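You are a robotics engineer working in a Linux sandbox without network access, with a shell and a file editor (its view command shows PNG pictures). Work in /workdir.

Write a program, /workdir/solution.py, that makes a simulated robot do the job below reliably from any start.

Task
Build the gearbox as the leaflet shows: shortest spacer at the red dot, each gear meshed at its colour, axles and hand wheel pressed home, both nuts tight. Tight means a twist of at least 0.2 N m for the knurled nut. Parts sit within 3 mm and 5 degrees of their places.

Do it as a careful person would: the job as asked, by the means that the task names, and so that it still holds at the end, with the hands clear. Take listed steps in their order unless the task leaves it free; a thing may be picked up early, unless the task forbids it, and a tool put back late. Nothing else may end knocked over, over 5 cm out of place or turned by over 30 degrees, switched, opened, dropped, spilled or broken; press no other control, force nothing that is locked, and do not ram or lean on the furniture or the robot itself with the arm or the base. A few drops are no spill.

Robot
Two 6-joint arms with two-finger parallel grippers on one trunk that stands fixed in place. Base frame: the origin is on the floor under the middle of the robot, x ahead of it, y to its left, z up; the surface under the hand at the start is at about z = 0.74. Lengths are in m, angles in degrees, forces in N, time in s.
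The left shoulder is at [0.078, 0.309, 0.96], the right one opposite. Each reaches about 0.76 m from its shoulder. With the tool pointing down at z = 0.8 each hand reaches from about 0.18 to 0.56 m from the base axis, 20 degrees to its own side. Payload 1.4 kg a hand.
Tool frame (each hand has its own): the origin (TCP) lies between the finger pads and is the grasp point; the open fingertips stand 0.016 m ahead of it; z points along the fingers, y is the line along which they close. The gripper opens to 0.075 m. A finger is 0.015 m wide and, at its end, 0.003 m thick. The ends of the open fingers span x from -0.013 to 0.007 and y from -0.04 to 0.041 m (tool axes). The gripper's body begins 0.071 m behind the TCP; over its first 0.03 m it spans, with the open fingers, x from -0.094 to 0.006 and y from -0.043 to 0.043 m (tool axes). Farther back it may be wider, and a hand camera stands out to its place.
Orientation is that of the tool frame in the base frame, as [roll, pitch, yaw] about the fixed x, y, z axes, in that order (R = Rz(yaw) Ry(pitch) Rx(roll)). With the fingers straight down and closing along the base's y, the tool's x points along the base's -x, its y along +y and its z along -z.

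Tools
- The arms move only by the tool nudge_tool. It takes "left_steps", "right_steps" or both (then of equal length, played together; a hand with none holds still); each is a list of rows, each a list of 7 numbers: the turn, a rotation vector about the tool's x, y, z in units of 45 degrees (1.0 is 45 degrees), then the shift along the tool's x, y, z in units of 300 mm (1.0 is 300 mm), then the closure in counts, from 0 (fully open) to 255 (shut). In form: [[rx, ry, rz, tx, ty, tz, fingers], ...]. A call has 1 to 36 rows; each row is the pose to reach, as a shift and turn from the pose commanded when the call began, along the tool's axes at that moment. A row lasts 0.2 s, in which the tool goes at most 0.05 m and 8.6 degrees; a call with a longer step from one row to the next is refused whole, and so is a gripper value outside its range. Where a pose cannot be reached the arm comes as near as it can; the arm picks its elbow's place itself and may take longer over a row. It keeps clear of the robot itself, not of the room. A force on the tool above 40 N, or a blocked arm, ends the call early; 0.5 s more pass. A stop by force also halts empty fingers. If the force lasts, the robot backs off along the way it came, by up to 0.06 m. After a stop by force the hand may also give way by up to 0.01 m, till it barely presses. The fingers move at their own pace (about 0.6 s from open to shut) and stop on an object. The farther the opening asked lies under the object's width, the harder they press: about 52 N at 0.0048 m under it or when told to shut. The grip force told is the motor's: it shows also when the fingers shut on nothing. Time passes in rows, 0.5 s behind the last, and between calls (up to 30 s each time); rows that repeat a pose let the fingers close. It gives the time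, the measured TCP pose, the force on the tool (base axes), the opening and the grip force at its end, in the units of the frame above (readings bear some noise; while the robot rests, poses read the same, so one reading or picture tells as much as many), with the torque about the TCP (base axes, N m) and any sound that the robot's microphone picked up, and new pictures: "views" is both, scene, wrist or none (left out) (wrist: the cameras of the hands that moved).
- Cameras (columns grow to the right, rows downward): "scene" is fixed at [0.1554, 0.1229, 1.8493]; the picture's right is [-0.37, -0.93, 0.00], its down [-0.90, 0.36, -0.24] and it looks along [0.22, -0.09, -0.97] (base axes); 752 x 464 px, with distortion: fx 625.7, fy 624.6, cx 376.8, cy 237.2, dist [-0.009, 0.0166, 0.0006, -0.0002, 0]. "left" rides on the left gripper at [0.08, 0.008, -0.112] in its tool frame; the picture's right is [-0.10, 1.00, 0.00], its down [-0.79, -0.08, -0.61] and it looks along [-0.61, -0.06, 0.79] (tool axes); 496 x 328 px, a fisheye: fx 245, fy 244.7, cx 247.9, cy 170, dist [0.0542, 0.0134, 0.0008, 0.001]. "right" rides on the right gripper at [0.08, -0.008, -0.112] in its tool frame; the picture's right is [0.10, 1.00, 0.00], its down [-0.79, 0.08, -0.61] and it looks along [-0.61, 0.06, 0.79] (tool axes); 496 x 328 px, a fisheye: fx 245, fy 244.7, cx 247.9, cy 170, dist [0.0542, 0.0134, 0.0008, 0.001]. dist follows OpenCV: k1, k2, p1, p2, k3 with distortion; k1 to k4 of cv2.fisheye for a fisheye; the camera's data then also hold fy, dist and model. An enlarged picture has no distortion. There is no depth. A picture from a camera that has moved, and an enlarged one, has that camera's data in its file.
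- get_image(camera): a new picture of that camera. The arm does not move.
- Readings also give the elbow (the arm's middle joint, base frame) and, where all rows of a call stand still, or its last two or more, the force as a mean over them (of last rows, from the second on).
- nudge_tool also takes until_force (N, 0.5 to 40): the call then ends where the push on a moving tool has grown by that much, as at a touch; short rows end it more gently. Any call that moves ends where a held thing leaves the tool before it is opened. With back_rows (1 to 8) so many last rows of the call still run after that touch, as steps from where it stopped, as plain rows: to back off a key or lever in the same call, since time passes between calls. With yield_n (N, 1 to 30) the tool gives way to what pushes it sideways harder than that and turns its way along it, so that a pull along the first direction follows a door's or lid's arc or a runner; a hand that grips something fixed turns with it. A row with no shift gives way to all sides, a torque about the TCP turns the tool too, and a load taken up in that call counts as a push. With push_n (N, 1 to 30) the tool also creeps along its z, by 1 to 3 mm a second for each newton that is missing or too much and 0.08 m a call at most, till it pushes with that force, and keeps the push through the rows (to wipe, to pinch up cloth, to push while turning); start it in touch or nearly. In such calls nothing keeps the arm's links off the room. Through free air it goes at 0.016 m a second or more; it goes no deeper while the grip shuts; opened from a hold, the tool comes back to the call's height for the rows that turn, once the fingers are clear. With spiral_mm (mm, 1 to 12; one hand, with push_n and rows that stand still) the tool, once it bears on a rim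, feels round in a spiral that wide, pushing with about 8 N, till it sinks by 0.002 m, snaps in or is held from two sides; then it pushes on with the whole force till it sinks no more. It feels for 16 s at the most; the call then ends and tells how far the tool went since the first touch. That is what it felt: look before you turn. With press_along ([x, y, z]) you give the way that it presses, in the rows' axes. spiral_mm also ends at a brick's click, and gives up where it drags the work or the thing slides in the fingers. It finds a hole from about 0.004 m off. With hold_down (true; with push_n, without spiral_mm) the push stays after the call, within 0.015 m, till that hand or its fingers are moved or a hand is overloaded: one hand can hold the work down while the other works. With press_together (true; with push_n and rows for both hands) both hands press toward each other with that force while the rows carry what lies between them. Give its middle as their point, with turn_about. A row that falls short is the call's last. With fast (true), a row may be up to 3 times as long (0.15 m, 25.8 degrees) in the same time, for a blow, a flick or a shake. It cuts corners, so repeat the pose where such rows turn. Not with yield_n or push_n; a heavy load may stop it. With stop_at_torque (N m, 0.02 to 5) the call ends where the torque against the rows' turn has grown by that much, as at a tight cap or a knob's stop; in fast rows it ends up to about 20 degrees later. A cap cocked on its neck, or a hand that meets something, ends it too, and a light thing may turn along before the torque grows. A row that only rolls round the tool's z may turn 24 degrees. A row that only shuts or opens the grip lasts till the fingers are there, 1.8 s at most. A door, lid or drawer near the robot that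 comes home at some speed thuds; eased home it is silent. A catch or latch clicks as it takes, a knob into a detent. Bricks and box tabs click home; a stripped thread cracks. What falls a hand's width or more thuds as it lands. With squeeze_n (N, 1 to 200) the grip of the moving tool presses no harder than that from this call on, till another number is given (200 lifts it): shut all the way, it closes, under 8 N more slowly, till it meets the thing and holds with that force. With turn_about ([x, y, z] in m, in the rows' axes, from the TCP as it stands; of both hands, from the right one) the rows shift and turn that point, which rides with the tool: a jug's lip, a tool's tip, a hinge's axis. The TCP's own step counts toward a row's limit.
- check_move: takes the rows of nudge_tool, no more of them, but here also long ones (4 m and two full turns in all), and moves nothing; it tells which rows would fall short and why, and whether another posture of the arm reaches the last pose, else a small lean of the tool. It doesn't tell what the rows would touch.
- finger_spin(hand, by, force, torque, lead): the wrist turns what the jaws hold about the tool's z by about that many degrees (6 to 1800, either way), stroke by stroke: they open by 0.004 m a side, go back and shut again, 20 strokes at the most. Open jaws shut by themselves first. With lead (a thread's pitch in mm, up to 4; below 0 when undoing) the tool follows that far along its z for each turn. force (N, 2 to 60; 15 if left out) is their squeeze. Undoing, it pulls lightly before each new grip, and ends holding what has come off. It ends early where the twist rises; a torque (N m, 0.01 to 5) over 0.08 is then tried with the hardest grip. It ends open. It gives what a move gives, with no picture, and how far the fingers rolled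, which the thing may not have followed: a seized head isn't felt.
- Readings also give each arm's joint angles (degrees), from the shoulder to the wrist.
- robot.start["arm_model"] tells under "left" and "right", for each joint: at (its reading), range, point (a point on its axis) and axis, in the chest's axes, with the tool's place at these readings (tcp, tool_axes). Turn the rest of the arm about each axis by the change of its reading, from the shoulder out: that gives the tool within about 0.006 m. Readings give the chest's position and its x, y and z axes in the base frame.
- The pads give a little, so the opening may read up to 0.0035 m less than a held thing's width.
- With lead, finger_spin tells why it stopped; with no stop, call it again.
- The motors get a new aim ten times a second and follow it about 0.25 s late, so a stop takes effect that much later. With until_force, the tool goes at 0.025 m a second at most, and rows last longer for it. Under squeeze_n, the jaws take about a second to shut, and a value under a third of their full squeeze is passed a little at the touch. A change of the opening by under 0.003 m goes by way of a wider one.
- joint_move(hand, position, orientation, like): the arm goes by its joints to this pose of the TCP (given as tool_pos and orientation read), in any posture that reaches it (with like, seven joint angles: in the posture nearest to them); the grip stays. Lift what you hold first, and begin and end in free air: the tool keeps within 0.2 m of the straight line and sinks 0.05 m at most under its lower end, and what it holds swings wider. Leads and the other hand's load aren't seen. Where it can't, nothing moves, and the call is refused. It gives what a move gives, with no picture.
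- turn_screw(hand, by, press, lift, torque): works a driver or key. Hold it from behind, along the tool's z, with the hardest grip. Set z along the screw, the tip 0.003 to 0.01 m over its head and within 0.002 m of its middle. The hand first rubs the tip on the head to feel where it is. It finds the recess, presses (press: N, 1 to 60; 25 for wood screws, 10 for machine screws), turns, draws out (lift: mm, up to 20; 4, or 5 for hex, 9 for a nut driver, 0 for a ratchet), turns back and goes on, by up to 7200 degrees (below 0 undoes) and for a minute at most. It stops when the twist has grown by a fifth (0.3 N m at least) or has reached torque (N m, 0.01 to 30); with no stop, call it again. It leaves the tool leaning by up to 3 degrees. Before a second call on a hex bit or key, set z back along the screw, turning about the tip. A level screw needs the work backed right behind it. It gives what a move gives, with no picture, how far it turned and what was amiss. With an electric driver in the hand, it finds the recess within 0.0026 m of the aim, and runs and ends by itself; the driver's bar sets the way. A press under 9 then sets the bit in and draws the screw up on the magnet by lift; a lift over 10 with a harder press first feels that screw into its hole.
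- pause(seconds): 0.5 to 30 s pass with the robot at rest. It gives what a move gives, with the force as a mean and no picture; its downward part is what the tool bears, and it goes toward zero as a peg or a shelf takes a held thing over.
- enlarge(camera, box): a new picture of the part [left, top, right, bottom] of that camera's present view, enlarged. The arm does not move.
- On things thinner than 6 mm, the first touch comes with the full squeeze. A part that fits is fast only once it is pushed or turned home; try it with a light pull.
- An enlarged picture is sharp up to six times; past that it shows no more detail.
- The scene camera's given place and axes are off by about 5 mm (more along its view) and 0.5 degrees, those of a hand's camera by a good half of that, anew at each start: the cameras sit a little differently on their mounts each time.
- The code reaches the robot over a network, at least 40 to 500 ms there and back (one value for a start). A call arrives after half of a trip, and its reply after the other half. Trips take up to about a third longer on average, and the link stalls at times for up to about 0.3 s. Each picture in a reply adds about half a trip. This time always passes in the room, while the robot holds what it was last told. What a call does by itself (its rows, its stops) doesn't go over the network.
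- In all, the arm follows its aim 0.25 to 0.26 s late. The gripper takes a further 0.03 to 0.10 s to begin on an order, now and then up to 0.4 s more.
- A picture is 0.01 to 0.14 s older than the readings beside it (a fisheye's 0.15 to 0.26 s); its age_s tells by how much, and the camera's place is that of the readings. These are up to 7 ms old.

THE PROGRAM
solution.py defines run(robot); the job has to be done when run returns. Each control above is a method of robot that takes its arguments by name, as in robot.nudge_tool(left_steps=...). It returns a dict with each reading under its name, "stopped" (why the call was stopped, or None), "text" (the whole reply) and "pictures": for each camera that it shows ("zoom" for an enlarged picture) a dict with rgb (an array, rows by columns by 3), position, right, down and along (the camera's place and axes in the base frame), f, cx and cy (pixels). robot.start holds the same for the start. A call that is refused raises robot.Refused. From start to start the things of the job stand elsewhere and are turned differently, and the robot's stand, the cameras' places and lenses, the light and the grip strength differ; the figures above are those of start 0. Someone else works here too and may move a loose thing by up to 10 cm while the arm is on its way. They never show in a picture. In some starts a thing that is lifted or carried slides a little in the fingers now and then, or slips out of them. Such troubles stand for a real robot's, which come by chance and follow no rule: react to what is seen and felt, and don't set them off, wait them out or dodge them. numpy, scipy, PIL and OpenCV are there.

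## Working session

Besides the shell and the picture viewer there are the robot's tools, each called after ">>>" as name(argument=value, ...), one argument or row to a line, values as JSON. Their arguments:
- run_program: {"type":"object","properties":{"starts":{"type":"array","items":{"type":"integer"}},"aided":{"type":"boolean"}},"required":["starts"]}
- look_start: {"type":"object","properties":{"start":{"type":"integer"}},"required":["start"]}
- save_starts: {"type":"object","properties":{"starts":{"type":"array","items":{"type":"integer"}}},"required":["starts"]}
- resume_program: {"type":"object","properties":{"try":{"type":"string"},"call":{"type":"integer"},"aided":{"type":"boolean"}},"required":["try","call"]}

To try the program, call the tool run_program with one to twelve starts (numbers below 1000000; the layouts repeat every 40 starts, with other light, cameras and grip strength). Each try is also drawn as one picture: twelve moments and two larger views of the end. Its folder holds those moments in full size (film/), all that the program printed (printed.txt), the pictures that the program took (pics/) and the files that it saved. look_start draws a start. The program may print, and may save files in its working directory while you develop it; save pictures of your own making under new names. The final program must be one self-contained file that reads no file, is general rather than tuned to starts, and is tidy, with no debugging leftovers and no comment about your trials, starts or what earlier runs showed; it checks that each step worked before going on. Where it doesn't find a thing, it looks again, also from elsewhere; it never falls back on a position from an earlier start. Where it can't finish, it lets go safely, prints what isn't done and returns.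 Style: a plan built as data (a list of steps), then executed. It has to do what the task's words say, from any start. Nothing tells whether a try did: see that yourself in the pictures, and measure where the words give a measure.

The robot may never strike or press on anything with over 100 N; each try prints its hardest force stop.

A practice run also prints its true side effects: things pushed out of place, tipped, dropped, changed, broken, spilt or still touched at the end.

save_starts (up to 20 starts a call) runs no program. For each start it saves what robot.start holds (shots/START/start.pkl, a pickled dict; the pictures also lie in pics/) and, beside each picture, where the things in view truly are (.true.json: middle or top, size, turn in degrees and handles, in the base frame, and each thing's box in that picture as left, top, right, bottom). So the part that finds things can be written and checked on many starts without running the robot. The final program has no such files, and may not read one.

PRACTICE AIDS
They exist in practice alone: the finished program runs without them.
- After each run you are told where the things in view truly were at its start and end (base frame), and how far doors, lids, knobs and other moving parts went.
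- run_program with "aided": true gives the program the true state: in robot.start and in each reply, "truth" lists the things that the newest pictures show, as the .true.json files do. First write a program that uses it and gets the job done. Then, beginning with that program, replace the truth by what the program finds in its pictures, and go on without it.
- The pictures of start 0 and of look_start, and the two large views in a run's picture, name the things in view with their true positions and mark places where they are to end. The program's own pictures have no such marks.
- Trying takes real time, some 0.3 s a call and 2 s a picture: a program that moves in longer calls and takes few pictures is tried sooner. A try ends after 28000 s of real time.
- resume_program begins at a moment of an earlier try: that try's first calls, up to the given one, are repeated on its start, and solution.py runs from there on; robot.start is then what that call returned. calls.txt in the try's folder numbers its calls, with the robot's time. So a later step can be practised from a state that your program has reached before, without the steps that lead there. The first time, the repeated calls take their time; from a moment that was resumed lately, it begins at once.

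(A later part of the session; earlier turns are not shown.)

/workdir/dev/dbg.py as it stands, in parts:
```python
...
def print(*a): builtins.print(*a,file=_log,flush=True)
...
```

View /tmp/b.png

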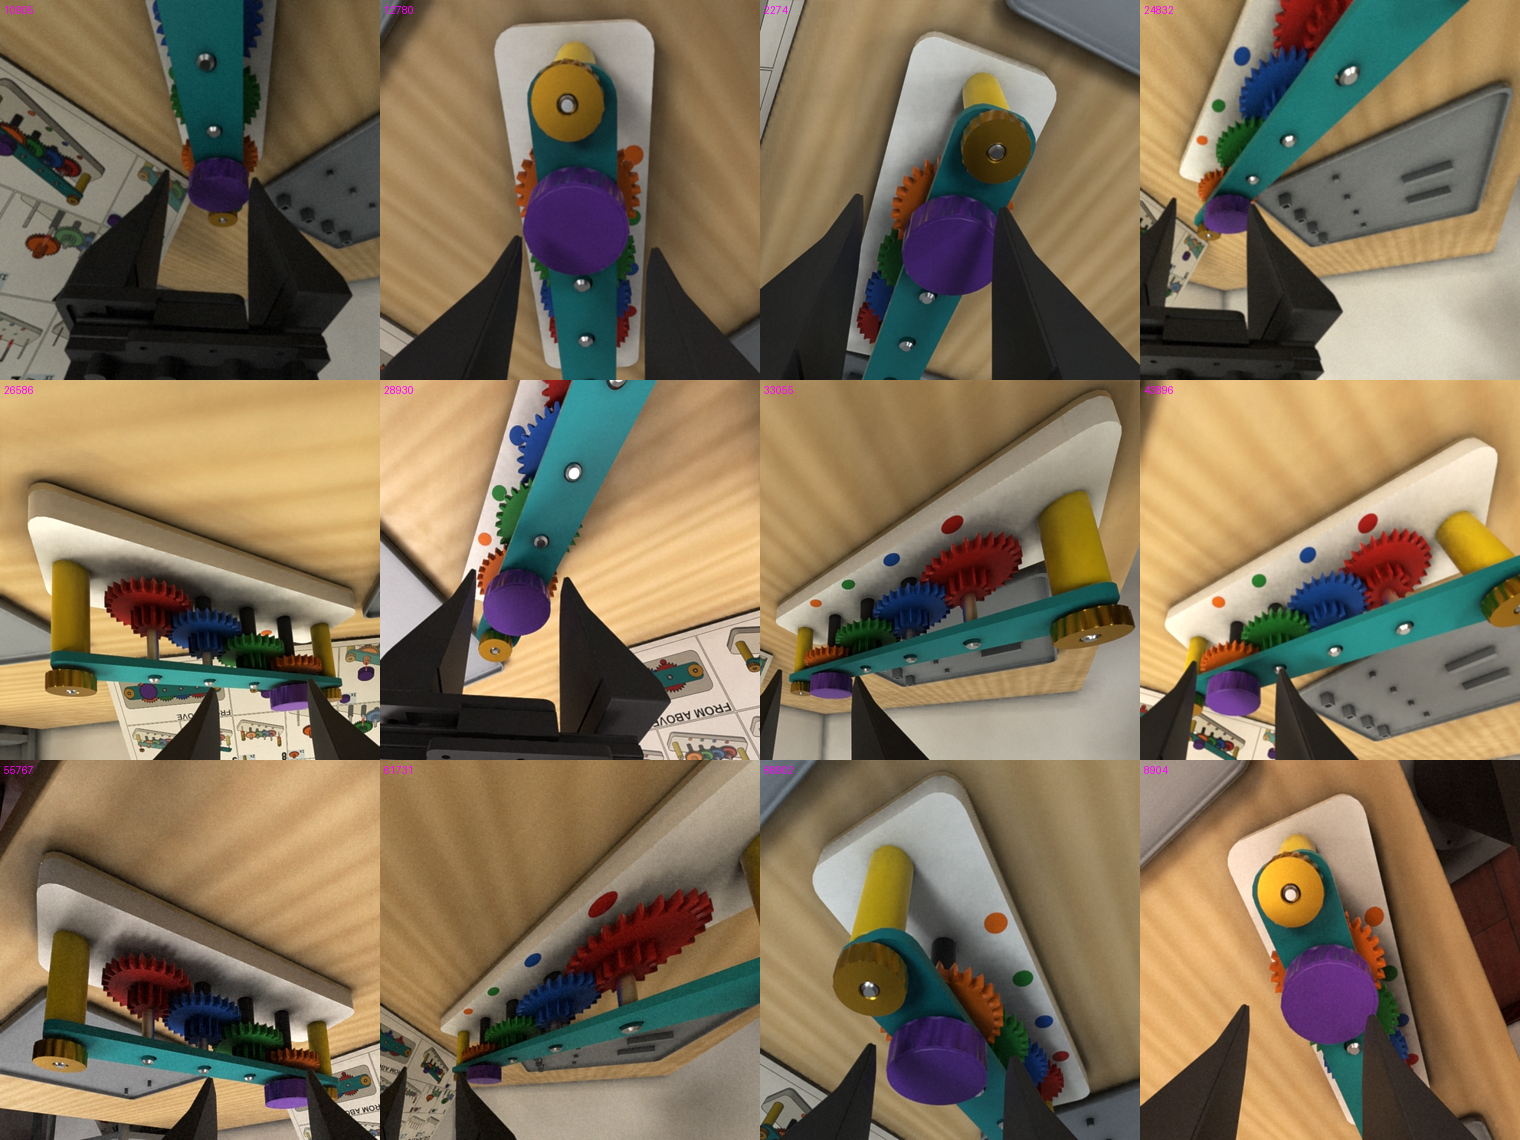

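View /tmp/c.png

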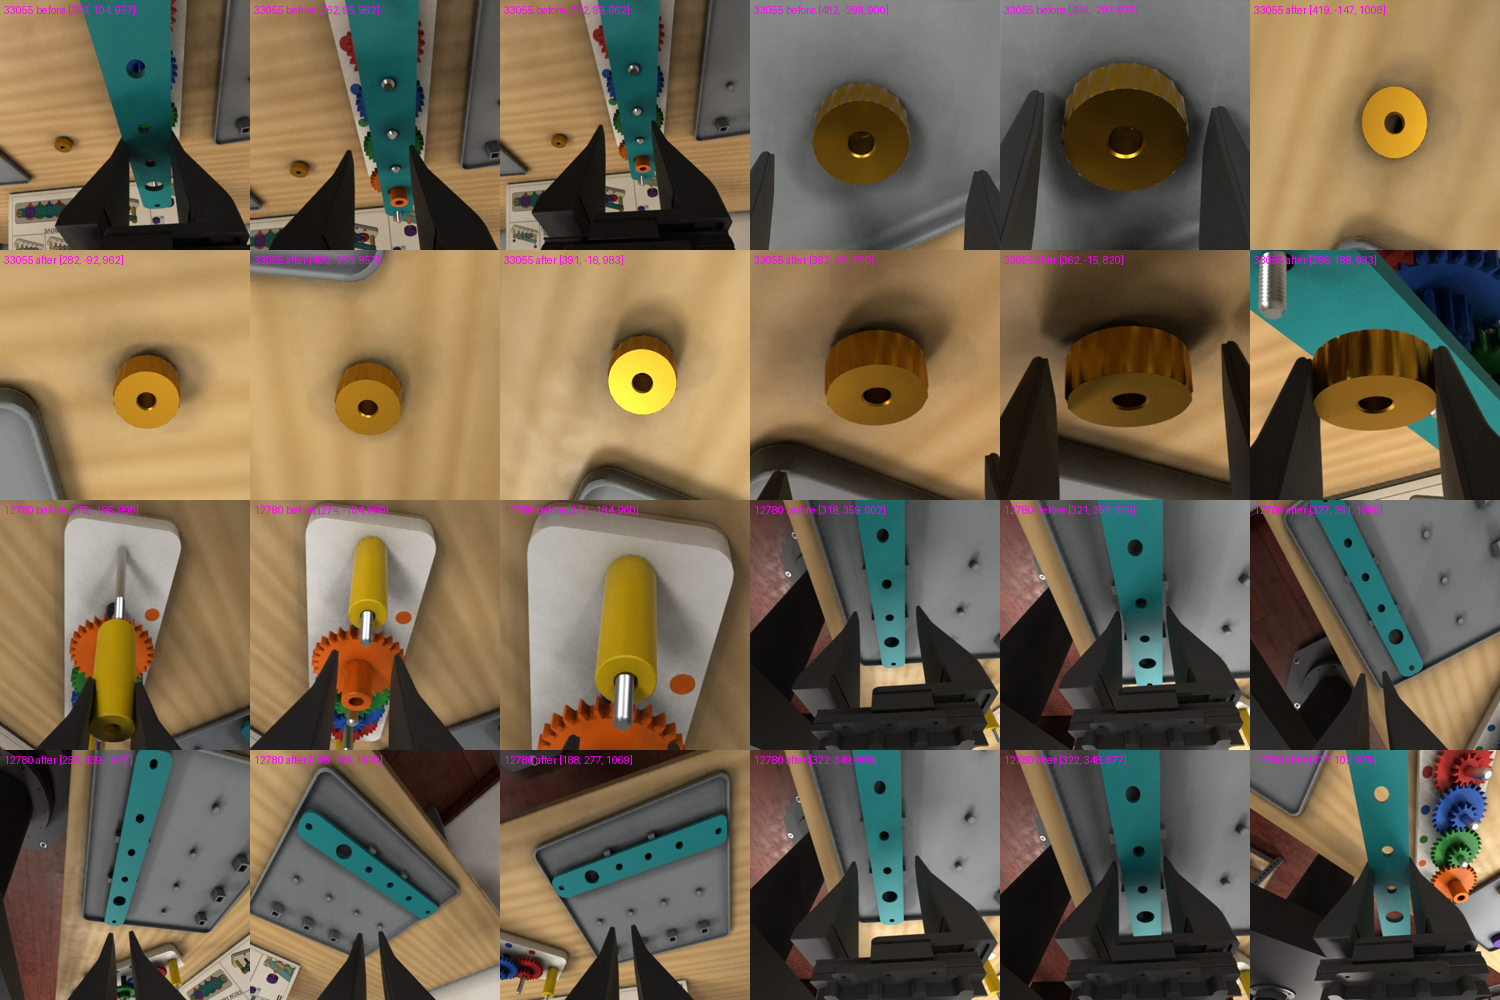

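```bash
cd /workdir && cmp solution.py state/solution047.py && echo identical && python3 -c "import ast;ast.parse(open('solution.py').read());print('parses')" && wc -l solution.py && grep -nE "open\(|pickle|np\.load|imread|imwrite|truth" solution.py | head
```

```text
identical
parses
2696 solution.py
```

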